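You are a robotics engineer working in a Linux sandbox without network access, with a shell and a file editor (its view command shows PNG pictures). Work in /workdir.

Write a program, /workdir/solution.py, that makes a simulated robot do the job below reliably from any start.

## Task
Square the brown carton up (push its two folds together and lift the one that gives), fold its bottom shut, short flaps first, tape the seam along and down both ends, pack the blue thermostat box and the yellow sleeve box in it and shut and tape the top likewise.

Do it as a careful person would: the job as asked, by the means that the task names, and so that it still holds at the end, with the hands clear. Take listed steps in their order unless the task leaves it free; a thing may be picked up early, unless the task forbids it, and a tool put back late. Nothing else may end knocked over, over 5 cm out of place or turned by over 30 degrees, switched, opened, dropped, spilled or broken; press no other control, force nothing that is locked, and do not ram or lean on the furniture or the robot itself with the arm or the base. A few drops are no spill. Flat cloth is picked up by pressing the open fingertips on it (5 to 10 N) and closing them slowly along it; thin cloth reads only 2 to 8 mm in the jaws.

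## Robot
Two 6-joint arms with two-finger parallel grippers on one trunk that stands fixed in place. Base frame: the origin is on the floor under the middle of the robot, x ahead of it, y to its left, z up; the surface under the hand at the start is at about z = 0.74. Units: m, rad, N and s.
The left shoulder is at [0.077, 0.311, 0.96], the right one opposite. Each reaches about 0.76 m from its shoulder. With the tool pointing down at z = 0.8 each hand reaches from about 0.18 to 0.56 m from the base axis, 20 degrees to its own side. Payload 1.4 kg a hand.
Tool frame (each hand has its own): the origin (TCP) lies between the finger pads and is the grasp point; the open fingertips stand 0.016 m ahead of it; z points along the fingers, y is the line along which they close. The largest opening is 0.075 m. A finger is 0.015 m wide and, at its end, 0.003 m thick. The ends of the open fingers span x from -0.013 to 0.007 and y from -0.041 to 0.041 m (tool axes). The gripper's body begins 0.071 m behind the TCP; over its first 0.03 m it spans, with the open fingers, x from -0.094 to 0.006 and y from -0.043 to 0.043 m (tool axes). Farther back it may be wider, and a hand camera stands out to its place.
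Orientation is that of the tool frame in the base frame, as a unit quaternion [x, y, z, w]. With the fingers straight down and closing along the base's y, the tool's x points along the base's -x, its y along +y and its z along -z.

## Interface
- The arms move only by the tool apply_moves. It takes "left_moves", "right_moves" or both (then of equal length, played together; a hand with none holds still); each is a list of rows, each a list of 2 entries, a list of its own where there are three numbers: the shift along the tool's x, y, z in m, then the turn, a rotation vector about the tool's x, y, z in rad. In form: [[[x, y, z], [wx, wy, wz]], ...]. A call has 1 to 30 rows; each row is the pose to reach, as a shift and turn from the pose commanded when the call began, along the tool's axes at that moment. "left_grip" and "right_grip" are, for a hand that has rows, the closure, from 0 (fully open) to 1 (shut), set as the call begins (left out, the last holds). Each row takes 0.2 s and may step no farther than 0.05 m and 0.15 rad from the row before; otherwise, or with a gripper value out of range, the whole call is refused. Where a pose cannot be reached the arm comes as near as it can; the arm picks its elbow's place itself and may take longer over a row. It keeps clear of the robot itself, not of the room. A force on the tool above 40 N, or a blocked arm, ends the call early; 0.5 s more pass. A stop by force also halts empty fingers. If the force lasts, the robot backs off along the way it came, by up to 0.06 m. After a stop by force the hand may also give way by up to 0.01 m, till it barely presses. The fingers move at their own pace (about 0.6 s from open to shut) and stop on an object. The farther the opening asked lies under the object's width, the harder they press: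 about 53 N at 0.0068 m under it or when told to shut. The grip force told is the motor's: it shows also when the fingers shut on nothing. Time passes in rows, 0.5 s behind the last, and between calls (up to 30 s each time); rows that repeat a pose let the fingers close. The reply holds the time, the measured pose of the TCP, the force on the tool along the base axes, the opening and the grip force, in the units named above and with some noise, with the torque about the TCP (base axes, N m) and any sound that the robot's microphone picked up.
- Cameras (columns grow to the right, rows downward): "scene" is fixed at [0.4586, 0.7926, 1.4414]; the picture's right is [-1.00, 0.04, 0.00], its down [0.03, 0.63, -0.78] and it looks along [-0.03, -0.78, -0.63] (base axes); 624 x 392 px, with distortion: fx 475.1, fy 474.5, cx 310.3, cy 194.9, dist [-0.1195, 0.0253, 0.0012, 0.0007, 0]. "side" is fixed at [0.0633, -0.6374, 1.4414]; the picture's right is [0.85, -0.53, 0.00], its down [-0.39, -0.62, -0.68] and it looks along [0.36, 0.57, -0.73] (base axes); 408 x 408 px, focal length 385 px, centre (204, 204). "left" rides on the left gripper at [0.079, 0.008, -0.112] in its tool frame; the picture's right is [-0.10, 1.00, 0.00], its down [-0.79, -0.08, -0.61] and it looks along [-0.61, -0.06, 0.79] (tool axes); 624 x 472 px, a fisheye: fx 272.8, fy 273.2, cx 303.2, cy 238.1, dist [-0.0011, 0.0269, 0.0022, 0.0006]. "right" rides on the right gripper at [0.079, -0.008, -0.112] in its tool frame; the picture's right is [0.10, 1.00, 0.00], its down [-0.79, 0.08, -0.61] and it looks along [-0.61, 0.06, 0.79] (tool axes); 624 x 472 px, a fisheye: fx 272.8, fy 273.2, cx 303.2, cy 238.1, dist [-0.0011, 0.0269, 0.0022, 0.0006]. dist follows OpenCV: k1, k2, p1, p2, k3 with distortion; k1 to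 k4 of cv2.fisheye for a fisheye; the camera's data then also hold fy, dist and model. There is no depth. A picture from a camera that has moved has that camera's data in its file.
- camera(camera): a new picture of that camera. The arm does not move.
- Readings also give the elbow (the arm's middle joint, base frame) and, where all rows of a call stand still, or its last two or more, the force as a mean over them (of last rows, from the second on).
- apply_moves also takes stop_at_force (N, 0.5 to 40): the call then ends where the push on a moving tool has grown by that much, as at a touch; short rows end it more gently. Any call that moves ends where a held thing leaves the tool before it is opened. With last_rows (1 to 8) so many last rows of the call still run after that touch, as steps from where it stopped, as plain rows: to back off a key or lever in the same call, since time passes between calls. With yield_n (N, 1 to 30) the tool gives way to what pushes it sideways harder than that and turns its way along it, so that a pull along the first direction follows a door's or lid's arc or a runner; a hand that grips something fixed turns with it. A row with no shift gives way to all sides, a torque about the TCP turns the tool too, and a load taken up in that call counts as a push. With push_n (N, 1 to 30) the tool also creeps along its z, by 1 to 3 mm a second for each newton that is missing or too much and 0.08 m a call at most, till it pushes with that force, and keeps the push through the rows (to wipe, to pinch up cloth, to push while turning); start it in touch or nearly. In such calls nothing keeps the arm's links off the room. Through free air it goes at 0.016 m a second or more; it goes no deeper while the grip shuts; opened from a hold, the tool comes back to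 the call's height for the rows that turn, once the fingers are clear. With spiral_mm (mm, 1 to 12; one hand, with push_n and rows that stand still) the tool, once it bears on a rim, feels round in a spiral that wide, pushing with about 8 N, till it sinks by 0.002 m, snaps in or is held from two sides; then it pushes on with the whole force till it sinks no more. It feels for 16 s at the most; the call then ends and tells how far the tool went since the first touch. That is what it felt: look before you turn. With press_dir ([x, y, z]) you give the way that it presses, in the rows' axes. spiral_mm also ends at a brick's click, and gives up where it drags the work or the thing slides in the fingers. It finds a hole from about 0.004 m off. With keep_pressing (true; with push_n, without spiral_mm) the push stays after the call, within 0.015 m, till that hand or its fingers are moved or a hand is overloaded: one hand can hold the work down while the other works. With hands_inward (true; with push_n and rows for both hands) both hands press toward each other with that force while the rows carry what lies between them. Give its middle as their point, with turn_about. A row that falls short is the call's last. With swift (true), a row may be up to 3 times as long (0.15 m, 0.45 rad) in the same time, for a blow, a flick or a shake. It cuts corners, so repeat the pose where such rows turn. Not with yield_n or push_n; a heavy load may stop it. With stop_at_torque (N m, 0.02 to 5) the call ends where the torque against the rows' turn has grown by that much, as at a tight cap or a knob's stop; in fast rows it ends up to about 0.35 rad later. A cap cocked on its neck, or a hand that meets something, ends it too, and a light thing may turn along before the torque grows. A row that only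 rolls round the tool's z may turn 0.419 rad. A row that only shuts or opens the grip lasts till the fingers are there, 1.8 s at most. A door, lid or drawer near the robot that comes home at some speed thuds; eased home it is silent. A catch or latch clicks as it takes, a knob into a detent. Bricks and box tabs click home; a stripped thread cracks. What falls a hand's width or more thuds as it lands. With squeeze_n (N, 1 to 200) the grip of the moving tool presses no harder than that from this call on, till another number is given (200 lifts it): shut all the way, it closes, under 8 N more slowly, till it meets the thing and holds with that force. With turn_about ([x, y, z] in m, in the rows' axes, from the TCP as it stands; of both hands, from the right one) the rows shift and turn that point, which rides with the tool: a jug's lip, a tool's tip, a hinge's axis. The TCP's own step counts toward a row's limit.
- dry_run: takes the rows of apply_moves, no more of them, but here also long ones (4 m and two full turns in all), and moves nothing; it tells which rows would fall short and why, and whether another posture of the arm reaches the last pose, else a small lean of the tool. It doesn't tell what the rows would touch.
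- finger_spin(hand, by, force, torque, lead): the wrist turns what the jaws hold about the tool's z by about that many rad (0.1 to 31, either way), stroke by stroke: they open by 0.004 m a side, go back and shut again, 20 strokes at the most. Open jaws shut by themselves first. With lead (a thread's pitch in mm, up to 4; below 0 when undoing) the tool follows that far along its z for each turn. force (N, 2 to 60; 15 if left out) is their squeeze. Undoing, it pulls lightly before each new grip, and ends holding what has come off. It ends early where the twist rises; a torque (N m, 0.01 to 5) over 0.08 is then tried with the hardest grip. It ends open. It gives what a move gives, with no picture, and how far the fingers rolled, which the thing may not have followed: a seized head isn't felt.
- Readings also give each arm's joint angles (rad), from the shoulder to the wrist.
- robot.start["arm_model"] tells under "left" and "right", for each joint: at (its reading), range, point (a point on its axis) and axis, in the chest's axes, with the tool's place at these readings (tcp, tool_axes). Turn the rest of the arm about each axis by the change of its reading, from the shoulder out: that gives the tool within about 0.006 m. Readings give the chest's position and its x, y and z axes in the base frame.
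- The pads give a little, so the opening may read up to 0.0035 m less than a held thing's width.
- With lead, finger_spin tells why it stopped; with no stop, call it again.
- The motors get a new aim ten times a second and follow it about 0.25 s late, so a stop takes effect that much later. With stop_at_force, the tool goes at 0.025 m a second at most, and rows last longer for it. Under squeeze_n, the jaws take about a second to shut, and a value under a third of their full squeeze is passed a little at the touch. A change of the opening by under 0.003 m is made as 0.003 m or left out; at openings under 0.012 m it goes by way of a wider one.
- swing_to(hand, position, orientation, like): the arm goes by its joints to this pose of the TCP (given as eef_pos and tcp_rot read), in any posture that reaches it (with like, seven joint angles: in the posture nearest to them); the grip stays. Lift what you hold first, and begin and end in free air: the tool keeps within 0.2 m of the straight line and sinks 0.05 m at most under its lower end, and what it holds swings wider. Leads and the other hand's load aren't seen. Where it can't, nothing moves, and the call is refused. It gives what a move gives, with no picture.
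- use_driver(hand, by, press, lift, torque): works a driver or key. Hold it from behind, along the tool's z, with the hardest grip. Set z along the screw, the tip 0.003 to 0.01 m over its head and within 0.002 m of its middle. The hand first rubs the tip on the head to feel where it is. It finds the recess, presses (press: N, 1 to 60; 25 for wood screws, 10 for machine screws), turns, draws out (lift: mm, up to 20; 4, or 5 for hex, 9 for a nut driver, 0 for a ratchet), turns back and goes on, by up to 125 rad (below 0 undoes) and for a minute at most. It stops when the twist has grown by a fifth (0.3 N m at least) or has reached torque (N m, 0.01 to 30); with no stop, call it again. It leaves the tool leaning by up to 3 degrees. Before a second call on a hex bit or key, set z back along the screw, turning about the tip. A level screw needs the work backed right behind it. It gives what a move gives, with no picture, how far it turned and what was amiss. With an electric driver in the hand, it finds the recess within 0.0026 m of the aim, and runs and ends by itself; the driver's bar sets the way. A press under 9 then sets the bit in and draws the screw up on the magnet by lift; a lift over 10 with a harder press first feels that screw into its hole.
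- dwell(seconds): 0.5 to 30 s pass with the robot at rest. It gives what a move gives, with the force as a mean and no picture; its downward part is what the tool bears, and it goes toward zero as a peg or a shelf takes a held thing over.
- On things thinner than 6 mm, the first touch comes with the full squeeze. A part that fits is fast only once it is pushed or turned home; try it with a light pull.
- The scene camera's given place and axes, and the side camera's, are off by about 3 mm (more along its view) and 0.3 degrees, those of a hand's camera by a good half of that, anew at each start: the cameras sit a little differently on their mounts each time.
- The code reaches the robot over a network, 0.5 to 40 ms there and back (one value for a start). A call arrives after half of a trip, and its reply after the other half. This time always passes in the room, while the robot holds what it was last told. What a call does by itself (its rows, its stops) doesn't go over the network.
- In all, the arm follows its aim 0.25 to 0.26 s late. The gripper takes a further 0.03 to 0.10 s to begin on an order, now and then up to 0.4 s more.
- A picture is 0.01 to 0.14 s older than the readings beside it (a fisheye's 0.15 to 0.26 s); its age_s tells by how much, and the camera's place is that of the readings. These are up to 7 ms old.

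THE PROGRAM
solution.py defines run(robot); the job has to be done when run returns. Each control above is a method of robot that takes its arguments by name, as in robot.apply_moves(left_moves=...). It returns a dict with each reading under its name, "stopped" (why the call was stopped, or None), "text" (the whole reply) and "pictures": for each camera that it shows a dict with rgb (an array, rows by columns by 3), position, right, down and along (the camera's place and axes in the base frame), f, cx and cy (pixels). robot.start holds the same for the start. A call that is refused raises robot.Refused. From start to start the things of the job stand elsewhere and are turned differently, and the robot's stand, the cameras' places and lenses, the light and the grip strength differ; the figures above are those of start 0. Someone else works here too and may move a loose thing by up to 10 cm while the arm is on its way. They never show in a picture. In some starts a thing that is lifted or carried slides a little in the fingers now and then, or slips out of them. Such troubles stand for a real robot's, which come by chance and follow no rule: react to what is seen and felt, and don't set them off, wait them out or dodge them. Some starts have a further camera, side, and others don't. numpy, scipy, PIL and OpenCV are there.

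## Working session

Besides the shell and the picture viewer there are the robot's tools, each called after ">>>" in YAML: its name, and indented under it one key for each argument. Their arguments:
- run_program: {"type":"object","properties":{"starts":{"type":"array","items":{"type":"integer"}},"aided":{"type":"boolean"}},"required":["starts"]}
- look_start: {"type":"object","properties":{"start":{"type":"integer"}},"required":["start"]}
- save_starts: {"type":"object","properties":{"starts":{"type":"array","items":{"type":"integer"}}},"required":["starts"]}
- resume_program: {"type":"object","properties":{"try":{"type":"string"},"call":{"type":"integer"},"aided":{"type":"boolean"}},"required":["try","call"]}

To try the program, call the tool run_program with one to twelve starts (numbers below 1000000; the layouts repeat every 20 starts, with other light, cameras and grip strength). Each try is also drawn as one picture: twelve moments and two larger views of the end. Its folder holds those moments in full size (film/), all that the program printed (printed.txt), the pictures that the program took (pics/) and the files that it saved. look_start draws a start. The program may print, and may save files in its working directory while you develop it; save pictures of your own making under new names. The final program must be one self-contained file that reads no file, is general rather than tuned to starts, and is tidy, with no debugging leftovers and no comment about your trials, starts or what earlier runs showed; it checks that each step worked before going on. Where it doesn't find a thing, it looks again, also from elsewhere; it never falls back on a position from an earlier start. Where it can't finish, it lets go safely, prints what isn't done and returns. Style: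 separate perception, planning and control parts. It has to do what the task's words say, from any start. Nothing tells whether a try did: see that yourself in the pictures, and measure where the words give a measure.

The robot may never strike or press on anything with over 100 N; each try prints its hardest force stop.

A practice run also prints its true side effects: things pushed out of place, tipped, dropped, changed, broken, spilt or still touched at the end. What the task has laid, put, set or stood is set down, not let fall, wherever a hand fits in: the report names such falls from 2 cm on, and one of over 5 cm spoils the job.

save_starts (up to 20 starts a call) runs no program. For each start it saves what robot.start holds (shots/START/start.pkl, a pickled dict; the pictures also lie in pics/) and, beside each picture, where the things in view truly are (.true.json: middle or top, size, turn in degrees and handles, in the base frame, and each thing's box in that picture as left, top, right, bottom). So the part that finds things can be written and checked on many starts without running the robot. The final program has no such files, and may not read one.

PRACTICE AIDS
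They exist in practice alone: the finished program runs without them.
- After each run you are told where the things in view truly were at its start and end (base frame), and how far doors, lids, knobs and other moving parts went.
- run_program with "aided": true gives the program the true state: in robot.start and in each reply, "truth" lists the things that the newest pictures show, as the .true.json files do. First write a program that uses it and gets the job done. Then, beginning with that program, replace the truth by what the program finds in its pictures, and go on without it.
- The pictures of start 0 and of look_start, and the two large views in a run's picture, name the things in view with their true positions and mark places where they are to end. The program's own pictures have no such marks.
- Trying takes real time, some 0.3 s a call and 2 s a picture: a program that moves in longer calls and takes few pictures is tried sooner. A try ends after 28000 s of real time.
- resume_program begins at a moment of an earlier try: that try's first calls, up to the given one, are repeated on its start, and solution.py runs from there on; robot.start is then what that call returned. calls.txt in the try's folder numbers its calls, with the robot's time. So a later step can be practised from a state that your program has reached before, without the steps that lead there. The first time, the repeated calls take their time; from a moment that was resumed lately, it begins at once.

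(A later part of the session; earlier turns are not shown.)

```bash
cd /workdir; ls runs | tail -20; for r in 070_start2 070_start1 070_start3 069_start0; do echo $r; W=220 dev/lg $r 5; done
```

```text
062_start19
063_start19
064_start19
065_start0
065_start12
065_start4
065_start7
066_start0
066_start12
066_start7
067_start12
068_start12
069_start0
070_start1
070_start2
070_start3
070_start5
071_start2
072_start2
073_start2
070_start2
== step 5 square_up at call 95 t=163 real=150
choose slide the carton  0.039
choose slide the carton  0.036
 [96] t=166 l [ 0.464 -0.027  0.815] e[-1. -1.  2.] 0.3d F[-5.  5.  1.] w0.000
 [97] t=167 r [ 0.395 -0.286  0.814] e[-1. -0.  0.] 0.4d F[-3.  0.  1.] w0.000
# [100] fit19 carton q=0.99 sc26/26 le73/74 ri125/126 x=0.434 y=-0.160 yaw=-16 sd1.9  n[-3 -1  0] f[-2 -2  0] l[-3 -1  0] | 
choose slide the carton  0.039
choose slide the carton  0.036
 [101] t=170 l [ 0.461 -0.028  0.76 ] e[ 12. -18.  24.] 6.2d F[-2.  6. 21.] w0.000 r [ 0.391 -0.287  0.765] e[ 7.  3. 10.] 1.6d F[-3. -2. 29.] w0.000
 [102] t=172 l [ 0.454 -0.022  0.76 ] e[ 33. -36.  32.] 12.5d F[ 6. -5. 14.] w0.000 r [ 0.387 -0.282  0.764] e[ 28. -13.  10.] 7.3d F[ 2. -7. 27.] w0.000
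 [103] t=174 l [ 0.447 -0.014  0.822] e[-2. -2. -1.] 0.7d F[ 0.  0. -3.] w0.000 r [ 0.383 -0.275  0.822] e[ 0. -2. -2.] 0.7d F[ 0. -1. -2.] w0.000
# [106] fit20 carton q=1.00 sc26/26 le74/74 ri137/138 x=0.434 y=-0.156 yaw=-17 sd1.6  n[-1 -1  0] f[-1 -1  0] l[-2 -1  0] | 
 [107] t=177 l [0.496 0.055 0.793] e[1. 0. 1.] 0.5d F[-6.  1.  1.] w0.000
 [108] t=180 r [ 0.369 -0.365  0.793] e[ 0. -1.  0.] 0.6d F[-2.  2.  2.] w0.000
# [111] fit21 carton q=0.99 sc37/37 le65/65 ri73/74 x=0.434 y=-0.154 yaw=-17 sd2.1  n[-1  1  0] f[-2  1  0] l[-1  1  0] r[-2  2  0] | 
 [112] t=182 l [0.493 0.05  0.747] e[-1.  1.  1.] 0.6d F[-5.  2.  2.] w0.000 r [ 0.37  -0.356  0.755] e[ 0. -1.  6.] 0.9d F[-4. -6. 11.] w0.000
lag {'left': -0.0046245341244287586, 'right': 0.0011982007897718416}
 [113] t=184 l [0.49  0.038 0.747] e[1. 1. 7.] 1.5d F[5. 4. 6.] w0.000 r [ 0.372 -0.345  0.76 ] e[-1.  1.  1.] 0.7d F[ 3. -4. -2.] w0.000
 [114] t=186 l [0.485 0.029 0.747] e[5. 5. 4.] 0.8d F[-3. 10.  6.] w0.000 r [ 0.374 -0.334  0.76 ] e[ -1. -10.  -7.] 3.4d F[  0. -11.  -0.] w0.000
 [115] t=190 l [0.484 0.03  0.747] e[ 8. 10.  3.] 1.7d F[ 5. 15.  8.] w0.000 r [ 0.384 -0.32   0.834] e[ -0. -31. -21.] 10.7d F[ -5. -19.   2.] w0.000
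 [116] t=192 l [0.482 0.027 0.747] e[12. 13. -2.] 3.5d F[ 8. 16.  7.] w0.000 r [ 0.385 -0.304  0.847] e[  1. -21. -11.] 7.2d F[ -2. -19.  10.] w0.000
T [117] half [0.459, -0.081, 0.742] -106.0 0 lw=37 rw=37
-0.001
# [120] fit22 carton q=0.87 sc33/34 le63/71 ri67/82 x=0.438 y=-0.139 yaw=-17 wall=36 sd2.0  n[-4  0  0] f[-4 -1 -2] l[-4  0 -1] r[-4  0 -1] | lw=37
 [121] t=198 l [0.485 0.032 0.746] e[1. 1. 8.] 1.2d F[4. 6. 5.] w0.000 r [ 0.431 -0.15   0.884] e[ -4. -11.  -6.] 3.0d F[ -9. -11.   3.] w0.000
 [122] t=200 l [0.486 0.035 0.746] e[2. 5. 7.] 1.7d F[ 4. 12.  5.] w0.000 r [ 0.43  -0.145  0.848] e[-13. -34. -27.] 11.7d F[-10. -20.   2.] w0.000
T [123] far [0.463, -0.076, 0.752] -107.0 4 lw=115 rw=115
 [124] t=204 l [0.487 0.036 0.746] e[0. 1. 9.] 1.8d F[6. 7. 8.] w0.000 r [ 0.399 -0.266  0.884] e[ 1. -1.  0.] 0.5d F[-2.  1.  1.] w0.000
 [125] t=205 l [0.518 0.128 0.825] e[-1.  0. -2.] 0.4d F[-4.  0.  0.] w0.000 r [ 0.38  -0.319  0.935] e[-1.  0. -2.] 0.5d F[ 2.  1. -2.] w0.000
# [128] fit23 carton q=0.93 sc45/45 le73/83 ri75/80 x=0.453 y=-0.114 yaw=-17 wall=57 sd1.8  n[3 2 0] f[3 3 1] l[3 2 1] r[2 3 1] | lw=57
== step 6 stand_bottom_up at call 128 t=205 real=201
choose stand the carton up  0.037
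 [129] t=213 r [ 0.317 -0.076  0.883] e[ 0.  1. -1.] 0.4d F[1. 0. 2.] w0.075
# [131] fit24 carton q=0.97 sc40/41 ri79/82 x=0.451 y=-0.114 yaw=-17 wall=58 sd2.6  n[1 1 0] f[1 3 2] l[1 2 1] r[0 3 1] | lw=57
choose stand the carton up  0.037
 [132] t=215 r [ 0.353 -0.088  0.903] e[ 0.  0. -1.] 0.2d F[ 2.  0. -3.] w0.075
 [133] t=217 r [ 0.354 -0.09   0.907] e[ 2. -2.  3.] 1.2d F[ 0.  1. -0.] w0.003
 [134] t=224 r [ 0.426 -0.026  0.995] e[26. 10. 17.] 7.6d F[-1. -4.  7.] w0.003
 [135] t=225 r [ 0.424 -0.025  0.987] e[13.  9. 13.] 4.6d F[-2. -1. 10.] w0.003
 [136] t=226 r [ 0.426 -0.024  0.989] e[2. 1. 2.] 0.5d F[-5. -2. -1.] w0.003
T [137] stood [0.322, 0.029, 0.866] -82.0 90 bbf=10 ftf=3 lw=44 rbf=-5 rw=44
choose square the carton (-80, 35) 0.037
 [138] t=231 l [0.298 0.135 0.904] e[-1.  0. -0.] 0.5d F[4. 0. 0.] w0.000
# [141] fit25 carton q=0.78 sc32/41 le97/107 ri98/143 x=0.375 y=-0.022 yaw=9 near=-0 left=-1 far=2 right=-3 sway=-2 wall=50 sd1.9  n[-3  3 -3] f[-3  1  0] l[-3  2 -1] r[-3  2 -1] | bbf=10 lw=51
choose square the carton (-80, 35) 0.043
 [142] t=233 l [0.332 0.157 0.905] e[-0.  1.  0.] 0.3d F[-4. -0.  0.] w0.000
# [145] fit26 carton q=0.86 sc31/39 le108/116 ri108/131 x=0.379 y=-0.023 yaw=9 near=-0 left=-1 far=6 right=-4 sway=-1 wall=50 sd1.9  n[ 1  2 -2] f[ 1  0 -1] l[ 1  1 -1] r[ 1  2 -1] | bbf=10 lw=51
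choose square the carton (-80, 35) 0.045
 [146] t=239 l [0.295 0.032 0.902] e[-3.  2. -2.] 1.0d F[-1.  3. -1.] w0.000
T [147] pushed 96 [0.291, -0.092, 0.866] -81.0 90 bbf=10 lw=92 rw=92
 [148] t=242 l [0.301 0.109 0.904] e[-0. -1. -0.] 0.3d F[ 0. -1. -2.] w0.000
# [151] fit27 carton q=0.94 sc25/34 le113/115 ri136/144 x=0.366 y=-0.076 yaw=9 near=-1 left=-0 far=8 right=-5 sway=-0 wall=91 sd1.8  n[ 0  3 -1] f[0 1 0] l[-2  2 -1] r[ 0  2 -1] | bbf=10 lw=92
 [152] t=243 r [ 0.425 -0.024  0.989] e[ 0.  0. -0.] 0.1d F[2. 0. 1.] w0.030
 [153] t=245 r [ 0.423 -0.057  1.036] e[ 1.  0. -3.] 0.1d F[ 0.  0. -3.] w0.030
T [154] free [0.282, -0.083, 0.866] -73.0 90 lw=74 rw=74
== step 7 crease_short_flaps at call 154 t=245 real=255
choose crease the short flaps  0.028
 [155] t=250 r [ 0.38  -0.211  0.978] e[-1.  0. -1.] 0.5d F[4. 2. 1.] w0.000
 [156] t=254 l [0.335 0.058 0.98 ] e[-2. -0.  0.] 0.6d F[-1.  1. -1.] w0.000
# [159] fit28 carton q=0.83 sc13/13 le99/132 ri97/106 x=0.361 y=-0.080 yaw=18 near=1 left=-2 far=-1 right=-4 sway=0 wall=74 sd1.8  n[2 0 0] f[ 3 -1 -1] l[ 2 -2 -1] r[3 0 0] | lw=74
choose crease the short flaps  0.021
 [160] t=256 l [0.319 0.048 0.98 ] e[-1. -1.  1.] 0.8d F[ 1. -2.  1.] w0.000
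 [161] t=258 r [ 0.386 -0.214  0.977] e[-0.  0. -1.] 0.4d F[3. 2. 2.] w0.000
# [164] fit29 carton q=0.83 sc17/18 le56/71 ri75/89 x=0.360 y=-0.080 yaw=17 near=3 left=-0 far=-1 right=-5 sway=0 wall=74 sd2.4  n[2 0 0] f[ 2 -1 -1] l[ 2 -1 -1] r[2 0 0] | lw=74
choose crease the short flaps  0.022
choose fold the far flap  0.024
 [165] t=264 r [ 0.463 -0.203  1.001] e[ 0. -0. -1.] 0.9d F[-6.  2. -1.] w0.075
# [167] fit30 carton q=0.96 sc21/21 ri89/94 x=0.366 y=-0.062 yaw=24 near=1 left=-0 far=-0 right=-0 sway=0 wall=65 sd3.1  n[0 1 0] f[ 0 -2 -1] l[ 0  0 -1] r[0 0 0] | lw=66
choose fold the far flap  0.005
 [168] t=266 r [ 0.485 -0.183  1.002] e[ 0. -0. -1.] 0.3d F[-8.  2. -2.] w0.075
# [170] fit31 carton q=0.92 sc21/21 ri99/109 x=0.366 y=-0.061 yaw=25 near=1 left=-0 far=-0 right=1 sway=-0 wall=65 sd3.0  n[-1  1 -1] f[-1  0  0] l[-2  0  0] r[ 0  1 -1] | lw=66
choose fold the far flap  0.005
 [171] t=268 r [ 0.481 -0.145  0.967] e[-0. -2. -3.] 0.6d F[ 7. -1.  0.] w0.075
 [172] t=270 r [ 0.482 -0.145  0.967] e[ 1. -2. -3.] 0.5d F[ 1. -1. -2.] w0.000
!! retry the far flap is not between the fingers
 [173] t=271 l [0.315 0.054 0.98 ] e[-2.  2.  0.] 0.8d F[-1.  2. -2.] w0.000
 [174] t=272 r [ 0.483 -0.145  0.967] e[ 0. -0. -1.] 0.1d F[ 3. -2. -0.] w0.000
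 [175] t=273 r [ 0.485 -0.171  0.995] e[0. 0. 0.] 0.3d F[-8.  3. -2.] w0.000
 [176] t=274 r [ 0.488 -0.196  1.02 ] e[ 1.  1. -3.] 0.4d F[-5.  2. -3.] w0.000
 [177] t=276 l [0.298 0.047 1.015] e[-1.  1.  0.] 0.2d F[-3.  5. -4.] w0.000
choose crease the short flaps  0.014
 [178] t=277 l [0.311 0.062 0.978] e[-3.  0.  0.] 0.7d F[ 2. -4.  2.] w0.000
 [179] t=283 r [ 0.4   -0.191  0.977] e[-1.  0. -1.] 0.8d F[3. 1. 2.] w0.000
# [182] fit32 carton q=0.91 sc24/24 le46/52 ri67/74 x=0.363 y=-0.052 yaw=26 near=1 left=1 far=1 right=0 sway=0 wall=71 sd2.2  n[3 0 0] f[ 2  0 -1] l[ 2  0 -1] r[3 1 0] | lw=71
choose crease the short flaps  0.014
choose fold the far flap  0.008
 [183] t=289 r [ 0.484 -0.162  1.003] e[ 1. -0.  1.] 1.1d F[2. 0. 0.] w0.075
# [185] fit33 carton q=0.91 sc27/28 ri90/100 x=0.382 y=-0.032 yaw=41 near=-1 left=1 far=-2 right=0 sway=-1 wall=58 sd3.0  n[-1  1 -1] f[ 0 -2  0] l[1 0 0] r[-1 -1 -1] | lw=58
!! retry the arms have no room to fold the far flap
 [186] t=290 l [0.311 0.063 0.978] e[ 0.  0. -0.] 0.2d F[-1.  3. -1.] w0.000
 [187] t=291 r [ 0.485 -0.161  1.005] e[1. 1. 1.] 0.6d F[-2.  0. -2.] w0.075
 [188] t=293 l [0.297 0.052 1.01 ] e[ 1.  0. -2.] 0.2d F[ 1.  3. -2.] w0.000
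choose crease the short flaps  0.004
 [189] t=295 l [0.308 0.076 0.98 ] e[3. 1. 1.] 0.8d F[-1.  2. -1.] w0.000
 [190] t=301 r [ 0.45  -0.148  0.98 ] e[ 1. -1.  0.] 0.2d F[5. 1. 2.] w0.000
# [193] fit34 carton q=0.80 sc21/22 le84/128 ri98/103 x=0.384 y=-0.032 yaw=42 near=-1 left=1 far=-1 right=0 sway=0 wall=57 sd1.8  n[1 1 0] f[ 1  0 -1] l[ 1  0 -1] r[2 1 0] | lw=58
choose crease the short flaps  0.004
!! retry the arms have no room to fold the far flap
 [194] t=303 l [0.308 0.076 0.98 ] e[-0. -0. -0.] 0.1d F[-2.  2. -1.] w0.000
 [195] t=304 r [ 0.45  -0.148  0.98 ] e[ 0.  0. -0.] 0.1d F[5. 1. 1.] w0.000
choose crease the short flaps  0.004
 [196] t=305 l [0.307 0.075 0.98 ] e[ 0. -0.  0.] 0.2d F[-3.  4. -2.] w0.000
 [197] t=306 r [ 0.456 -0.143  0.982] e[2. 1. 2.] 0.8d F[-2. -1. -0.] w0.000
# [200] fit35 carton q=0.87 sc20/21 le104/134 ri101/105 x=0.384 y=-0.031 yaw=42 near=-1 left=1 far=-1 right=1 sway=0 wall=57 sd1.8  n[2 1 0] f[ 2  0 -1] l[ 1  0 -1] r[2 1 0] | lw=58
choose crease the short flaps  0.004
!! retry the arms have no room to fold the far flap
!! Trouble('the arms have no room to fold the far flap') 
070_start1
== step 5 square_up at call 81 t=136 real=120
 [82] t=139 l [0.467 0.055 0.794] e[-0.  0.  2.] 0.5d F[-0.  1.  2.] w0.000
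 [83] t=142 r [ 0.351 -0.368  0.792] e[-0. -1. -1.] 0.7d F[0. 1. 0.] w0.000
# [86] fit16 carton q=0.99 sc19/19 le65/66 ri71/72 x=0.410 y=-0.157 yaw=-16 sd2.1  n[-3  0  0] f[-3  0  0] l[-2  0  0] r[-4  0  0] | 
 [87] t=144 l [0.466 0.048 0.749] e[-1.  0.  2.] 0.3d F[-6.  2.  4.] w0.000 r [ 0.35  -0.362  0.752] e[-0. -2.  4.] 0.5d F[-2. -5. 11.] w0.000
lag {'left': -0.0029267000080828165, 'right': -0.001573990378185619}
 [88] t=146 l [0.464 0.038 0.748] e[3. 2. 7.] 1.4d F[4. 9. 8.] w0.000 r [ 0.351 -0.351  0.754] e[-2. -1. -2.] 0.5d F[ 1. -2. -2.] w0.000
 [89] t=148 l [0.459 0.028 0.748] e[7. 5. 4.] 1.2d F[-2. 11.  9.] w0.000 r [ 0.353 -0.336  0.759] e[-2. -8. -6.] 3.1d F[ -1. -10.  -0.] w0.000
 [90] t=152 l [0.457 0.026 0.748] e[8. 6. 2.] 1.7d F[-1. 12.  9.] w0.000 r [ 0.362 -0.31   0.84 ] e[ -3. -16. -13.] 5.6d F[  0. -15.   4.] w0.000
T [91] half [0.433, -0.085, 0.742] -105.0 0 lw=36 rw=36
-0.001
# [94] fit17 carton q=0.88 sc10/10 le59/68 ri71/82 x=0.414 y=-0.145 yaw=-16 wall=35 sd2.5  n[-2 -1  0] f[-3 -1 -2] l[ 0 -1 -2] r[-3 -1  0] | lw=36
 [95] t=157 l [0.457 0.029 0.748] e[ 2. -1.  7.] 1.6d F[4. 4. 6.] w0.000 r [ 0.409 -0.14   0.892] e[-1.  3.  5.] 1.6d F[-2. -1.  3.] w0.000
 [96] t=160 l [0.457 0.029 0.748] e[ 2. -1.  7.] 1.6d F[3. 6. 6.] w0.000 r [ 0.418 -0.116  0.872] e[-2. -1.  2.] 0.5d F[-4. -4.  2.] w0.000
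T [97] far [0.431, -0.097, 0.748] -107.0 3 lw=132 rw=132
 [98] t=163 l [0.458 0.029 0.748] e[-0. -4. 10.] 2.3d F[1. 3. 6.] w0.000 r [ 0.377 -0.265  0.889] e[1. 5. 8.] 2.5d F[-3. -1.  6.] w0.000
 [99] t=165 l [0.488 0.126 0.827] e[-1. -0. -2.] 0.5d F[-2.  0. -2.] w0.000 r [ 0.361 -0.325  0.933] e[ 1. -1. -1.] 0.5d F[-0.  1. -2.] w0.000
# [102] fit18 carton q=0.94 sc16/16 le75/83 ri75/77 x=0.420 y=-0.130 yaw=-17 wall=62 sd1.9  n[-1  0  0] f[-2 -1  0] l[-1  0  0] r[-2  0  0] | lw=62
== step 6 stand_bottom_up at call 102 t=165 real=157
choose stand the carton up  0.028
 [103] t=173 r [ 0.284 -0.086  0.889] e[-1.  2. -1.] 0.5d F[1. 0. 2.] w0.074
 [104] t=174 r [ 0.284 -0.087  0.888] e[-2.  2. -1.] 0.6d F[-0.  0.  2.] w0.074
# [106] fit19 carton q=0.98 sc50/50 ri77/80 x=0.421 y=-0.129 yaw=-17 wall=62 sd2.6  n[0 0 0] f[-1  0  0] l[0 1 0] r[-1  1  0] | lw=62
choose stand the carton up  0.028
 [107] t=176 r [ 0.324 -0.099  0.908] e[-0.  0. -2.] 0.5d F[-1. -1. -4.] w0.074
 [108] t=178 r [ 0.326 -0.1    0.912] e[ 2. -1.  2.] 1.1d F[0. 1. 1.] w0.003
 [109] t=185 r [ 0.423 -0.028  1.002] e[35. 10. 15.] 10.0d F[ 1. -2.  7.] w0.003
 [110] t=186 r [ 0.419 -0.028  0.985] e[9. 6. 8.] 3.4d F[-0.  0. 11.] w0.003
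 [111] t=187 r [ 0.419 -0.027  0.986] e[0. 1. 1.] 0.4d F[2. 2. 5.] w0.003
T [112] stood [0.287, -0.02, 0.866] -81.0 90 bbf=9 lw=65 rw=65
choose square the carton (-80, 35) 0.037
 [113] t=192 l [0.292 0.129 0.905] e[-1.  1.  1.] 0.5d F[ 4.  1. -1.] w0.000
# [116] fit20 carton q=0.89 sc48/48 le100/115 ri115/133 x=0.361 y=-0.040 yaw=8 near=-1 left=-0 far=7 right=-0 sway=-0 wall=64 sd1.9  n[ 1  3 -1] f[-1  0  0] l[0 2 0] r[-1  2 -1] | bbf=9 lw=65
choose square the carton (-80, 35) 0.037
 [117] t=196 l [0.286 0.031 0.903] e[-4.  2. -2.] 1.1d F[-2.  4.  1.] w0.000
T [118] pushed 96 [0.285, -0.094, 0.866] -81.0 90 bbf=9 lw=93 rw=93
 [119] t=199 l [0.293 0.108 0.904] e[-0. -1.  0.] 0.5d F[ 2. -1. -1.] w0.000
# [122] fit21 carton q=0.87 sc47/47 le97/115 ri120/143 x=0.360 y=-0.075 yaw=9 near=-1 left=-0 far=8 right=-0 sway=-0 wall=93 sd1.8  n[-1  4 -1] f[0 1 0] l[-1  3 -1] r[-1  3  0] | bbf=9 lw=93
 [123] t=201 r [ 0.419 -0.027  0.985] e[-1.  1. -1.] 0.2d F[3. 2. 2.] w0.029
 [124] t=203 r [ 0.418 -0.06   1.033] e[ 1. -0. -4.] 0.5d F[-1.  1. -2.] w0.029
T [125] free [0.277, -0.09, 0.866] -77.0 90 lw=86 rw=86
== step 7 crease_short_flaps at call 125 t=203 real=208
choose crease the short flaps  0.021
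 [126] t=207 r [ 0.374 -0.21   0.979] e[-2.  0. -1.] 0.3d F[5. 1. 2.] w0.000
 [127] t=211 l [0.332 0.058 0.98 ] e[-1. -1.  1.] 0.6d F[-3.  5. -2.] w0.000
# [130] fit22 carton q=0.84 sc38/38 le91/124 ri91/99 x=0.355 y=-0.077 yaw=13 near=0 left=1 far=2 right=-2 sway=-0 wall=86 sd1.8  n[ 2  1 -1] f[2 1 0] l[2 2 0] r[ 1  1 -1] | lw=86
choose crease the short flaps  0.025
 [131] t=218 l [ 0.329 -0.017  0.964] e[ 0. -0.  1.] 0.3d F[0. 0. 0.] w0.000 r [ 0.363 -0.141  0.961] e[ 0. -0. -1.] 0.2d F[-1. -0. -2.] w0.000
 [132] t=220 l [0.327 0.002 0.985] e[-1. -1.  2.] 0.5d F[-2.  4. -2.] w0.000 r [ 0.368 -0.159  0.982] e[ 0.  0. -1.] 0.5d F[4. 1. 2.] w0.000
# [135] fit23 carton q=0.92 sc39/39 le90/104 ri98/105 x=0.353 y=-0.078 yaw=12 near=-1 left=54 far=-3 right=51 sway=0 wall=87 sd1.9  n[1 1 0] f[ 0  0 -1] l[ 1  1 -1] r[0 0 0] | lbf=53 lw=87 rbf=50
== step 8 fold_flaps at call 135 t=220 real=225
choose fold the short flaps  0.009
 [136] t=223 l [0.34  0.016 0.978] e[-1.  1. -1.] 0.3d F[ 2. -4.  2.] w0.000
 [137] t=228 r [ 0.389 -0.169  0.981] e[-1. -2. -2.] 0.5d F[-3.  1. -0.] w0.000
# [140] fit24 carton q=0.91 sc46/46 le97/103 ri123/142 x=0.353 y=-0.077 yaw=12 near=-1 left=54 far=-3 right=52 sway=0 wall=87 sd2.0  n[1 2 0] f[ 0  0 -1] l[ 1  1 -1] r[0 0 0] | lbf=53 lw=87 rbf=50
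choose fold the short flaps  0.009
 [141] t=235 l [0.335 0.016 0.922] e[ 1. -4.  2.] 1.3d F[ 1. -1.  1.] w0.000 r [ 0.358 -0.042  0.917] e[2. 4. 4.] 2.0d F[4. 0. 5.] w0.000
 [142] t=238 l [0.334 0.065 0.991] e[  6. -17.  18.] 5.8d F[ 2. -6.  5.] w0.000 r [ 0.355 -0.032  0.917] e[1. 4. 5.] 1.8d F[-1.  0.  2.] w0.000
< truncated lines 188-211 >
...r [ 0.344 -0.116  1.042] e[ 0. -1. -2.] 0.6d F[ 1.  0. -1.] w0.075
# [172] fit30 carton q=0.32 ri20/82 ri17/80 ri47/124 sc29/49 si8/48 x=0.294 y=-0.034 yaw=13 near=30 left=41 far=9 right=53 sway=16 wall=90 sd2.1  n[ -7   4 -19] f[10 10 23] l[13 12 20] r[-10   2 -15] | btf=41 ftf=5 lbf=3
!! retry the carton is not to be seen
 [173] t=287 l [0.261 0.066 0.97 ] e[ 1. -1.  2.] 1.7d F[4. 0. 3.] w0.003
 [174] t=288 r [ 0.344 -0.116  1.042] e[ 0.  0. -0.] 0.1d F[-2. -1.  0.] w0.075
 [175] t=290 l [0.261 0.066 0.97 ] e[ 1. -1.  1.] 1.3d F[2. 0. 1.] w0.029
 [176] t=291 l [0.259 0.099 0.983] e[-0. -1. -1.] 0.4d F[-0. -2. -3.] w0.029
 [177] t=292 l [0.258 0.132 0.995] e[-0. -0. -2.] 0.4d F[-3. -3. -2.] w0.029
choose fold the near flap  0.012
 [178] t=294 l [0.244 0.119 0.971] e[-1. -1.  0.] 0.2d F[4. 2. 1.] w0.075
# [180] fit31 carton q=0.33 sc9/30 le28/81 x=0.448 y=0.013 yaw=-5 near=44 left=38 far=-0 right=52 sway=1 wall=94 sd3.8  f[ 69 -15 -31] f[ 67  -8 122] l[34 -5 47] r[-51 -15  47] | btf=22 lbf=39 ltf=-53 lw=87 rbf=56
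 [181] t=298 l [0.265 0.105 1.026] e[ 1.  0. -0.] 0.3d F[-2.  2. -2.] w0.075
# [184] fit32 carton q=0.36 le26/86 sc16/39 si25/61 x=0.419 y=0.005 yaw=18 near=44 left=39 far=-4 right=45 sway=-1 wall=90 sd3.1  f[ 34   2 -28] f[ 32   9 125] l[-40 -18  47] r[-40 -18  47] | btf=22 lbf=39 ltf=-53 lw=87 
 [185] t=302 l [0.195 0.022 1.062] e[ 0.  1. -1.] 0.5d F[-2.  3. -4.] w0.075
 [187] t=308 r [ 0.251 -0.104  1.033] e[-1.  1. -0.] 0.7d F[ 2. -1.  1.] w0.075
 [188] t=309 r [ 0.251 -0.104  1.033] e[-1.  1. -0.] 0.7d F[ 2. -0.  1.] w0.075
# [191] fit33 carton q=0.22 le10/65 le19/67 ri7/66 sc11/44 si20/60 x=0.455 y=0.011 yaw=-43 near=46 left=41 far=-1 right=49 sway=0 wall=91 sd2.8  n[-58  36 -29] n[-60  43 124] n[-25 -62  48] f[21 37 47] | btf=22 lbf=39 lt
 [192] t=315 l [0.347 0.129 1.032] e[ 0.  2. -0.] 0.5d F[-2.  0. -2.] w0.075
 [194] t=322 r [ 0.344 -0.117  1.043] e[ 0. -2.  0.] 0.7d F[2. 2. 2.] w0.075
 [195] t=323 r [ 0.343 -0.118  1.043] e[ 0. -2.  0.] 0.7d F[3. 1. 1.] w0.075
# [198] fit34 carton q=0.23 le15/86 le10/60 ri17/69 le7/100 ri24/78 sc15/39 si24/62 x=0.453 y=0.000 yaw=108 near=44 left=37 far=-7 right=48 sway=1 wall=91 sd3.4  f[-29  47 -31] f[-31  54 122] f[  4 -51  46] n[-13   7  49
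!! retry the carton is not to be seen
 [199] t=325 l [0.347 0.13  1.032] e[0. 1. 0.] 0.1d F[-2. -0. -1.] w0.075
 [200] t=326 r [ 0.342 -0.118  1.043] e[-0. -0.  0.] 0.3d F[2. 1. 3.] w0.075
choose fold the near flap  0.012
 [201] t=331 l [0.247 0.122 0.969] e[ 1.  3. -2.] 0.7d F[3. 2. 0.] w0.075
# [203] fit35 carton q=0.33 sc9/30 le28/82 x=0.443 y=0.013 yaw=-2 near=44 left=38 far=-1 right=52 sway=1 wall=92 sd3.8  f[ 64 -15 -31] f[ 62  -8 122] l[25 -5 47] r[-51 -16  47] | btf=22 lbf=39 ltf=-53 lw=87 rbf=56
 [204] t=335 l [0.264 0.104 1.028] e[-0. -1.  2.] 0.9d F[ 1.  0. -0.] w0.075
# [207] fit36 carton q=0.36 le24/85 sc16/39 si27/63 x=0.420 y=-0.001 yaw=19 near=44 left=38 far=-5 right=48 sway=-1 wall=91 sd3.6  f[ 35  -2 -28] f[ 33   5 125] l[-39 -25  47] r[-37 -24  47] | btf=22 lbf=39 ltf=-53 lw=87
 [208] t=339 l [0.194 0.022 1.066] e[-1.  1.  3.] 0.9d F[-1.  3. -3.] w0.075
 [210] t=346 r [ 0.252 -0.107  1.032] e[-0. -1. -1.] 0.3d F[ 2. -0.  2.] w0.075
 [211] t=346 r [ 0.252 -0.107  1.032] e[-0. -1. -1.] 0.3d F[ 2. -0.  2.] w0.075
# [214] fit37 carton q=0.24 le14/61 le18/65 ri4/63 sc16/49 si19/60 x=0.457 y=0.010 yaw=-46 near=47 left=45 far=-0 right=50 sway=-0 wall=90 sd2.7  n[-54  38 -30] n[-56  45 123] n[-21 -60  47] f[19 33 48] | btf=22 ltf=-53 
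 [215] t=353 l [0.346 0.127 1.034] e[-1.  0.  1.] 0.2d F[-3.  0. -1.] w0.075
 [217] t=359 r [ 0.345 -0.116  1.043] e[ 2. -1. -0.] 0.9d F[-4. -0. -4.] w0.075
 [218] t=360 r [ 0.345 -0.116  1.043] e[ 2. -1. -0.] 0.9d F[-4. -1. -2.] w0.075
# [221] fit38 carton q=0.23 le16/75 le7/63 ri15/73 le12/104 ri28/76 sc13/40 si24/64 x=0.453 y=-0.005 yaw=109 near=42 left=41 far=-2 right=47 sway=5 wall=90 sd2.7  f[-31  45 -36] f[-33  52 117] f[  2 -53  41] n[-15   5  5
!! retry the carton is not to be seen
 [222] t=362 l [0.346 0.127 1.035] e[ 0. -1.  1.] 0.2d F[-1. -1. -1.] w0.075
 [223] t=363 r [ 0.345 -0.117  1.042] e[ 0. -1. -0.] 0.3d F[0. 0. 0.] w0.075
choose fold the near flap  0.012
 [224] t=368 l [0.244 0.12  0.972] e[-1. -0.  2.] 0.1d F[2. 1. 0.] w0.075
# [226] fit39 carton q=0.33 sc8/29 le27/77 x=0.444 y=0.014 yaw=-3 near=44 left=38 far=-1 right=52 sway=1 wall=92 sd3.9  f[ 65 -14 -31] f[ 63  -7 122] l[27 -4 47] r[-52 -15  47] | btf=22 lbf=39 ltf=-53 lw=87 rbf=56
 [227] t=372 l [0.264 0.103 1.027] e[ 0. -2.  0.] 0.6d F[-1.  1. -0.] w0.075
# [230] fit40 carton q=0.36 le24/83 sc15/39 si27/61 x=0.420 y=-0.001 yaw=19 near=44 left=38 far=-5 right=48 sway=-1 wall=91 sd3.5  f[ 35  -3 -29] f[ 33   4 124] l[-38 -25  47] r[-37 -24  47] | btf=22 lbf=39 ltf=-53 lw=87
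 [231] t=376 l [0.195 0.02  1.062] e[ 0. -1. -0.] 0.9d F[-1.  2. -1.] w0.075
 [233] t=383 r [ 0.252 -0.105  1.034] e[-0.  0.  1.] 0.3d F[-0. -1. -1.] w0.075
 [234] t=384 r [ 0.252 -0.105  1.034] e[-0.  0.  1.] 0.3d F[-2. -2. -1.] w0.075
# [237] fit41 carton q=0.24 le16/61 le18/65 ri4/64 sc15/49 si19/62 x=0.457 y=0.011 yaw=-46 near=48 left=45 far=0 right=50 sway=-0 wall=90 sd2.6  n[-53  39 -30] n[-55  46 123] n[-20 -59  47] f[20 34 48] | btf=22 ltf=-53 l
 [238] t=390 l [0.347 0.126 1.032] e[ 0. -1. -1.] 0.2d F[2. 0. 2.] w0.075
 [240] t=397 r [ 0.345 -0.117  1.043] e[ 1. -1. -1.] 0.7d F[ 1.  1. -1.] w0.075
 [241] t=398 r [ 0.345 -0.117  1.043] e[ 1. -1. -1.] 0.7d F[-0.  1. -0.] w0.075
# [244] fit42 carton q=0.24 le17/69 le12/64 ri17/76 le7/99 ri26/78 sc12/40 si25/61 x=0.455 y=-0.006 yaw=107 near=44 left=38 far=-4 right=52 sway=4 wall=92 sd2.8  f[-28  43 -35] f[-30  50 118] f[  5 -55  42] n[-12   3  53
!! retry the carton is not to be seen
!! Trouble('the carton is not to be seen') 
070_start3
== step 5 square_up at call 78 t=131 real=117
 [79] t=134 l [0.481 0.055 0.793] e[ 3. -0.  1.] 0.6d F[-6.  0.  1.] w0.000
 [80] t=137 r [ 0.37  -0.371  0.793] e[-1. -2.  0.] 0.7d F[-3.  3.  2.] w0.000
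# [83] fit16 carton q=0.98 sc47/47 le65/67 ri70/71 x=0.425 y=-0.157 yaw=-15 sd2.2  n[-3  1  0] f[-4  1  0] l[-2  1  0] r[-4  2  0] | 
 [84] t=139 l [0.478 0.05  0.75 ] e[1. 1. 3.] 0.4d F[2. 2. 3.] w0.000 r [ 0.37  -0.362  0.752] e[-0. -1.  3.] 0.2d F[-2. -3.  8.] w0.000
lag {'left': -0.0022769039545926795, 'right': -0.0018046137905566306}
 [85] t=141 l [0.476 0.038 0.749] e[3. 1. 8.] 1.4d F[3. 5. 7.] w0.000 r [ 0.372 -0.351  0.756] e[-1. -0. -1.] 0.7d F[ 2. -2. -2.] w0.000
 [86] t=143 l [0.47  0.029 0.749] e[7. 4. 5.] 1.1d F[ 0. 10.  7.] w0.000 r [ 0.374 -0.339  0.757] e[ -1. -11.  -7.] 3.4d F[  1. -11.   0.] w0.000
 [87] t=147 l [0.468 0.027 0.749] e[7. 6. 3.] 1.4d F[ 6. 11.  6.] w0.000 r [ 0.381 -0.312  0.84 ] e[ -2. -18. -12.] 5.9d F[ -1. -15.   5.] w0.000
T [88] half [0.445, -0.086, 0.742] -105.0 0 lw=36 rw=36
0.002
# [91] fit17 carton q=0.88 sc43/43 le68/73 ri62/80 x=0.425 y=-0.143 yaw=-16 wall=35 sd1.9  n[-4  2  0] f[-4  0 -3] l[-4  1 -1] r[-4  2 -1] | lw=36
 [92] t=152 l [0.469 0.03  0.748] e[ 2. -1.  8.] 1.6d F[-3.  5.  7.] w0.000 r [ 0.426 -0.14   0.892] e[-1.  3.  5.] 1.6d F[-3. -0.  2.] w0.000
 [93] t=155 l [0.469 0.03  0.748] e[ 2. -1.  8.] 1.6d F[-4.  5.  7.] w0.000 r [ 0.431 -0.116  0.871] e[-2. -2.  1.] 0.5d F[-4. -4.  3.] w0.000
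T [94] far [0.443, -0.099, 0.749] -106.0 4 lw=134 rw=134
 [95] t=158 l [0.469 0.03  0.749] e[ 1. -4. 10.] 2.4d F[-1.  3.  6.] w0.000 r [ 0.395 -0.262  0.891] e[ 1.  8. 10.] 3.0d F[-3.  0.  7.] w0.000
 [96] t=160 l [0.497 0.128 0.827] e[-1. -1. -2.] 0.5d F[-1. -1. -2.] w0.000 r [ 0.38  -0.323  0.933] e[-0.  2. -0.] 0.6d F[-0.  0. -2.] w0.000
# [99] fit18 carton q=0.93 sc44/44 le84/94 ri73/77 x=0.433 y=-0.129 yaw=-17 wall=65 sd2.0  n[-2 -1  0] f[-3 -1  0] l[-1 -1  0] r[-3 -1  0] | lw=65
== step 6 stand_bottom_up at call 99 t=160 real=154
choose stand the carton up  0.036
 [100] t=168 r [ 0.298 -0.085  0.892] e[-1.  0. -2.] 0.4d F[0. 1. 2.] w0.075
 [101] t=168 r [ 0.298 -0.085  0.892] e[-1.  0. -2.] 0.4d F[ 1. -0.  3.] w0.075
# [103] fit19 carton q=0.98 sc35/36 ri78/79 x=0.433 y=-0.129 yaw=-17 wall=66 sd2.8  n[-2 -1  0] f[-2 -1  0] l[ 0 -1  0] r[-2 -1  0] | lw=65
choose stand the carton up  0.036
 [104] t=171 r [ 0.337 -0.097  0.912] e[-1. -1. -1.] 0.3d F[ 1. -0. -4.] w0.075
 [105] t=173 r [ 0.339 -0.098  0.918] e[ 2. -3.  4.] 1.4d F[ 1.  2. -1.] w0.003
 [106] t=179 r [ 0.412 -0.029  0.989] e[12.  7.  8.] 4.0d F[-1. -2.  1.] w0.003
 [107] t=181 r [ 0.417 -0.03   0.987] e[ 7.  5. 11.] 2.6d F[-4. -2. 10.] w0.003
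 [108] t=182 r [ 0.417 -0.031  0.989] e[ 0. -1.  2.] 0.3d F[-5. -2. -2.] w0.003
T [109] stood [0.283, -0.022, 0.866] -81.0 90 bbf=8 lw=66 rw=66
choose square the carton (-80, 35) 0.042
 [110] t=186 l [0.288 0.122 0.905] e[-2.  0.  0.] 0.4d F[ 2. -0. -0.] w0.000
# [113] fit20 carton q=0.85 sc29/29 le101/115 ri76/99 x=0.356 y=-0.041 yaw=9 near=-0 left=-1 far=3 right=-1 sway=-0 wall=65 sd2.0  n[ 0  2 -1] f[-2 -1 -1] l[-1  0 -1] r[-2  0 -2] | bbf=8 lw=65
choose square the carton (-80, 35) 0.045
 [114] t=190 l [0.281 0.031 0.902] e[-3.  3. -3.] 0.8d F[-3.  3.  1.] w0.000
T [115] pushed 96 [0.28, -0.097, 0.867] -81.0 90 bbf=8 lw=94 rw=94
 [116] t=193 l [0.288 0.109 0.903] e[ 1.  0. -1.] 0.4d F[ 0.  0. -3.] w0.000
# [119] fit21 carton q=0.85 sc34/38 le98/114 ri122/146 x=0.354 y=-0.079 yaw=9 near=-1 left=0 far=5 right=-3 sway=-0 wall=93 sd1.8  n[-1  3 -2] f[ 0 -1 -1] l[-1  1 -2] r[-1  1 -1] | bbf=8 lw=94
 [120] t=195 r [ 0.417 -0.032  0.99 ] e[ 1. -0.  1.] 0.3d F[-3. -1. -2.] w0.030
 [121] t=197 r [ 0.415 -0.062  1.036] e[ 0.  1. -4.] 0.6d F[1. 2. 0.] w0.030
T [122] free [0.274, -0.095, 0.866] -77.0 90 lw=88 rw=88
== step 7 crease_short_flaps at call 122 t=197 real=203
choose crease the short flaps  0.028
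 [123] t=201 r [ 0.368 -0.214  0.977] e[-1.  1. -1.] 0.5d F[3. 0. 2.] w0.000
 [124] t=205 l [0.325 0.055 0.979] e[ 0. -0.  0.] 0.9d F[ 0.  1. -0.] w0.000
# [127] fit22 carton q=0.87 sc22/22 le90/112 ri82/89 x=0.352 y=-0.079 yaw=13 near=1 left=-0 far=1 right=-3 sway=0 wall=87 sd1.8  n[3 3 0] f[ 3  1 -1] l[ 3  2 -1] r[ 3  2 -1] | lw=88
choose crease the short flaps  0.024
 [128] t=212 l [ 0.33  -0.016  0.972] e[ 1. -0.  0.] 0.8d F[-4.  4. -2.] w0.000 r [ 0.362 -0.145  0.97 ] e[-0.  1. -1.] 0.6d F[-1. -2. -2.] w0.000
 [129] t=213 l [0.328 0.001 0.984] e[1. 0. 1.] 0.6d F[ 1. -2.  1.] w0.000 r [ 0.367 -0.16   0.982] e[ 0.  2. -1.] 0.4d F[-2. -2. -2.] w0.000
# [132] fit23 carton q=0.94 sc26/26 le96/109 ri99/101 x=0.352 y=-0.080 yaw=13 near=-1 left=53 far=-3 right=51 sway=0 wall=87 sd1.9  n[1 2 0] f[ 2  1 -1] l[ 1  1 -1] r[ 1  1 -1] | lbf=53 lw=87 rbf=50
== step 8 fold_flaps at call 132 t=213 real=220
choose fold the short flaps  0.018
 [133] t=216 l [0.337 0.012 0.979] e[-2.  1. -1.] 0.3d F[ 3. -3.  2.] w0.000
 [134] t=222 r [ 0.389 -0.171  0.981] e[-0. -1. -1.] 0.8d F[ 0. -0.  1.] w0.000
# [137] fit24 carton q=0.90 sc34/34 le98/105 ri119/139 x=0.352 y=-0.082 yaw=13 near=-1 left=53 far=-3 right=51 sway=0 wall=87 sd2.1  n[1 0 0] f[ 2 -1 -1] l[ 2 -1 -1] r[ 1 -1 -1] | lbf=53 lw=87 rbf=50
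choose fold the short flaps  0.018
 [138] t=228 l [0.333 0.011 0.914] e[ 2. -6.  2.] 1.9d F[-1. -1. -2.] w0.000 r [ 0.356 -0.047  0.919] e[1. 4. 6.] 1.9d F[0. 1. 3.] w0.000
 [139] t=232 l [0.332 0.062 0.988] e[  6. -15.  14.] 5.1d F[ 2. -4.  5.] w0.000 r [ 0.352 -0.038  0.918] e[-0.  3.  5.] 1.8d F[ 0. -2.  5.] w0.000
T [140] bar [0.26, -0.035, 0.866] -78.0 90 lbf=20 lw=89 rbf=97 rw=89
choose fold the near flap  0.025
 [141] t=236 l [0.258 0.037 1.   ] e[13. -3. 11.] 4.2d F[ 6. -2.  4.] w0.075
# [143] fit25 carton q=0.63 sc21/24 le50/89 x=0.329 y=-0.009 yaw=16 near=-10 left=53 far=-2 right=51 sway=-3 wall=88 sd4.1  n[ 2 -5 -4] f[ 0 -2 -2] l[-1 -4 -4] r[ 2 -2 -4] | fbf=-12 lbf=27 lw=87 rbf=98
choose fold the near flap  0.014
 [144] t=240 l [0.202 0.102 0.984] e[ 2. -0.  2.] 0.7d F[1. 1. 2.] w0.075
# [146] fit26 carton q=0.74 sc32/36 le57/85 x=0.325 y=-0.010 yaw=18 near=0 left=53 far=-1 right=51 sway=0 wall=86 sd4.2  n[1 1 0] f[ 1 -3 -1] l[ 1 -1 -1] r[ 1 -1  0] | lbf=27 lw=87 rbf=97
choose fold the near flap  0.016
 [147] t=242 l [0.221 0.061 0.969] e[-2.  1. -1.] 0.6d F[-1.  2.  1.] w0.075
 [148] t=244 l [0.223 0.061 0.97 ] e[-1.  1. -0.] 0.2d F[-2. -1.  2.] w0.003
 [149] t=247 l [0.271 0.064 0.974] e[16. -5. 15.] 14.6d F[-9.  7. 11.] w0.009
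!! retry the near flap has jammed or slipped out of the fingers
 [150] t=248 l [0.278 0.064 0.979] e[ 7. -0.  5.] 7.2d F[-8. 12.  7.] w0.005
 [151] t=249 r [ 0.371 -0.039  0.919] e[ 6. -0.  2.] 1.7d F[ 2. -5.  7.] w0.000
 [152] t=250 r [ 0.372 -0.058  0.951] e[-1.  1. -3.] 0.4d F[-0.  1. -3.] w0.000
 [153] t=252 r [ 0.375 -0.076  0.984] e[ 0.  1. -1.] 0.4d F[-6. -0. -2.] w0.000
 [154] t=254 l [0.275 0.064 0.975] e[ 4. -0.  2.] 1.8d F[-1.  1.  2.] w0.030
choose fold the short flaps  0.019
 [155] t=258 l [0.295 0.028 1.028] e[ -9. -52.  48.] 21.4d F[-10.   3.  10.] w0.016
 [156] t=259 r [ 0.392 -0.082  0.987] e[21. 13.  5.] 7.0d F[ 3. 10. -0.] w0.000
# [159] fit27 carton q=0.20 sc3/29 le31/95 ri24/165 x=0.321 y=-0.054 yaw=31 near=4 left=53 far=-5 right=51 sway=10 wall=100 sd5.6  n[  2 -22 -58] f[ 6 14  1] l[ -7  -9 -41] r[ 14   1 -15] | btf=8 ftf=5 lbf=37 lw=91 rbf=5
 [160] t=263 l [0.286 0.152 0.938] e[-36.  -1. -25.] 72.1d F[0. 0. 0.] w0.000
   TEXT ['stopped in row 7 (left hand): the held thing left the tool; the commanded pose is now the measured one']
 [161] t=266 r [ 0.36  -0.143  1.011] e[9. 1. 9.] 2.9d F[10.  2.  7.] w0.000
# [164] fit28 carton q=0.31 ri34/102 sc8/43 si14/37 x=0.313 y=-0.055 yaw=-2 near=-0 left=34 far=-8 right=50 sway=-3 wall=123 sd4.5  n[-16  -1 -73] r[-52 -59  47] l[-10  43 -24] r[11 41 -1] | btf=6 ftf=7 lbf=37 lw=86 rbf=
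 [165] t=269 l [0.314 0.026 1.028] e[-4.  2. -1.] 0.4d F[-2. -0.  0.] w0.000
 [167] t=272 r [ 0.181 -0.117  1.052] e[-10.  -8.  13.] 4.7d F[2. 1. 2.] w0.000
# [170] fit29 carton q=0.23 ri6/177 le6/100 ri44/77 sc17/38 si27/46 x=0.325 y=-0.092 yaw=29 near=5 left=53 far=2 right=51 sway=0 wall=97 sd2.2  l[-30 -12   0] r[  9 -59  -1] f[-42 -42  -1] n[ 20 -29   0] | btf=4 fbf=-6 l
 [171] t=277 l [0.434 0.141 1.01 ] e[ 2. -1.  0.] 0.7d F[-1.  0.  0.] w0.000
 [173] t=280 r [ 0.426 -0.157  1.007] e[-11. -11.  -3.] 5.2d F[-6.  1. -1.] w0.000
# [176] fit30 carton q=0.58 ri5/130 le4/95 ri62/93 le96/101 ri112/117 sc45/45 si28/31 x=0.336 y=-0.058 yaw=-61 near=-4 left=53 far=-4 right=50 sway=-0 wall=86 sd1.7  n[ 1 -1 -1] f[ 0 -2  0] l[ 1 -2 -1] r[ 0 -1 -1] | btf=
!! retry the arms have no room to fold the short flaps
 [177] t=282 l [0.436 0.141 1.009] e[ 2. -1.  0.] 0.1d F[-3.  0. -2.] w0.000
 [178] t=283 r [ 0.416 -0.166  1.007] e[-11.  -9.   0.] 4.7d F[-3.  1. -1.] w0.000
!! retry the arms have no room to fold the short flaps
 [179] t=284 l [0.438 0.14  1.008] e[ 2. -1. -1.] 0.1d F[-5. -1. -0.] w0.000
 [180] t=285 r [ 0.405 -0.175  1.006] e[-11.  -8.  -0.] 4.8d F[ 1.  1. -2.] w0.000
!! retry the arms have no room to fold the short flaps
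!! Trouble('the arms have no room to fold the short flaps') 
069_start0
```

```bash
cd /workdir; sed -n 1,60p src/g_steps.py; cat dev/build.sh; df -h . | tail -1
```

```text
# ---------------------------------------------------------------------------------------------
# The job: getting ready
# ---------------------------------------------------------------------------------------------

BOXES = {"yellow sleeve box": "yellow", "blue thermostat box": "blue"}
FLAT = Carton(lying=True, wall=2.0)


def survey(cell):
    """Finds the carton and the leaflet from the fixed cameras, with the arms aside if need be."""
    for attempt in range(3):
        pictures = cell.eyes.take(*cell.eyes.fixed, *HANDS[:2 * attempt])
        carton, scores = search(FLAT, pictures, turn=60)
        if scores.max() > 0.7:
            break
        if attempt == 0:
            cell.rest(*HANDS)
        else:
            cell.travel("right", Pose([0.3, -0.3, 1.05], ry(-25) @ DOWN))
    else:
        raise Trouble("the carton is not to be seen")
    cell.things["carton"] = carton
    find_leaflet(cell, pictures)


def find_leaflet(cell, pictures):
    cell.screen(pictures, "leaflet")
    leaflet, scores = search(Leaflet(), pictures, turn=45)
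    if scores.max() > 0.55:
        cell.things["leaflet"] = leaflet
        log("leaflet", leaflet.x, leaflet.y, leaflet.yaw, scores) #dev


def calibrate(cell):
    """Learns how each arm truly stands, by looking at the flat carton in several postures."""
    body, eyes, doubts = cell.body, cell.eyes, Thing.doubts
    for hand in ("right", "left"):
        cell.rest(OTHER[hand])
        pictures = eyes.take(*eyes.fixed)
        carton = cell.measure([cell.things["carton"]], pictures)
        if hand == "right" or (carton and carton.moved_from(cell.things["carton"]) > 0.015):
            cell.things["carton"], doubts = carton or cell.things["carton"], Thing.doubts
        carton = cell.things["carton"]
        postures, _ = viewpoints(cell.room(hand), eyes.mounts[hand], carton.pose.p,
                                 far=0.45 if hand == "left" else 0.36, steepness=32)
        for q in spread_out(postures, body.q[hand], 5):
            cell.travel(hand, q)
            pictures += eyes.take(hand)
            pictures[-1].doubt = (0.0012, 0.2)
        pictures += eyes.take("scene")
        cell.screen(pictures, "carton")
        fit = Calibration(hand, carton, doubts, pictures)
        log_fit(fit); log("cal", hand, fit.arm.offsets / DEG, (fit.arm.base - IDEAL[hand].base) * 1e3, fit.arm.mount_error * [1e3, 1e3, 1e3, 1, 1, 1]) #dev
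        if fit.quality < 0.7 or (fit.match < 0.4 * fit.seen - 5).any():
            raise Trouble("the pictures of the carton do not agree")
        body.arms[hand], cell.things["carton"] = fit.arm, fit.thing
        doubts = {"x": 0.0005, "y": 0.0005, "yaw": 0.15}

#!/bin/bash
# build.sh [last step or -] [step rundirs...]  -> development build (resumes at that step in whichever run matches)
cd /workdir; L=${1:--}; [ "$L" = - ] && L=None; S=$2; shift; shift
( cat src/[a-z]_*.py; echo "LAST=$L"; if [ -n "$S" ]; then echo "RESUME=('$*'.split(),$S)"; for d in $*; do echo $d $(grep "== step $S " runs/$d/log.txt) >&2; done; else echo "RESUME=None"; fi ) > solution.py
/dev/vda        252G  4.9G   77G   6% /
```

```bash
cd /workdir; cat dev/lg; grep -n "def pressing" -A6 src/*.py; grep -n "def tip_at" -A4 src/*.py
```

```text
#!/bin/bash
# lg RUNDIR [from step] [regex]
sed -n "/== step ${2:-0} /,\$p" /workdir/runs/$1/log.txt | grep -E "${3:-.}" | cut -c1-${W:-190}
src/g_steps.py:86:def pressing(point, R, force):
src/g_steps.py-87-    return Press(tip_at(point, R), force, point)
src/g_steps.py-88-
src/g_steps.py-89-
src/g_steps.py-90-def hover(pose, height=0.035):
src/g_steps.py-91-    """The pose from which a grasp is reached, and by which it is left."""
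src/g_steps.py-92-    return pose.backed(0.035).raised(height)
src/g_steps.py:81:def tip_at(point, R):
src/g_steps.py-82-    """The tool's pose with its fingertips at a point."""
src/g_steps.py-83-    return Pose(point - R @ FINGERTIP, R)
src/g_steps.py-84-
src/g_steps.py-85-
```

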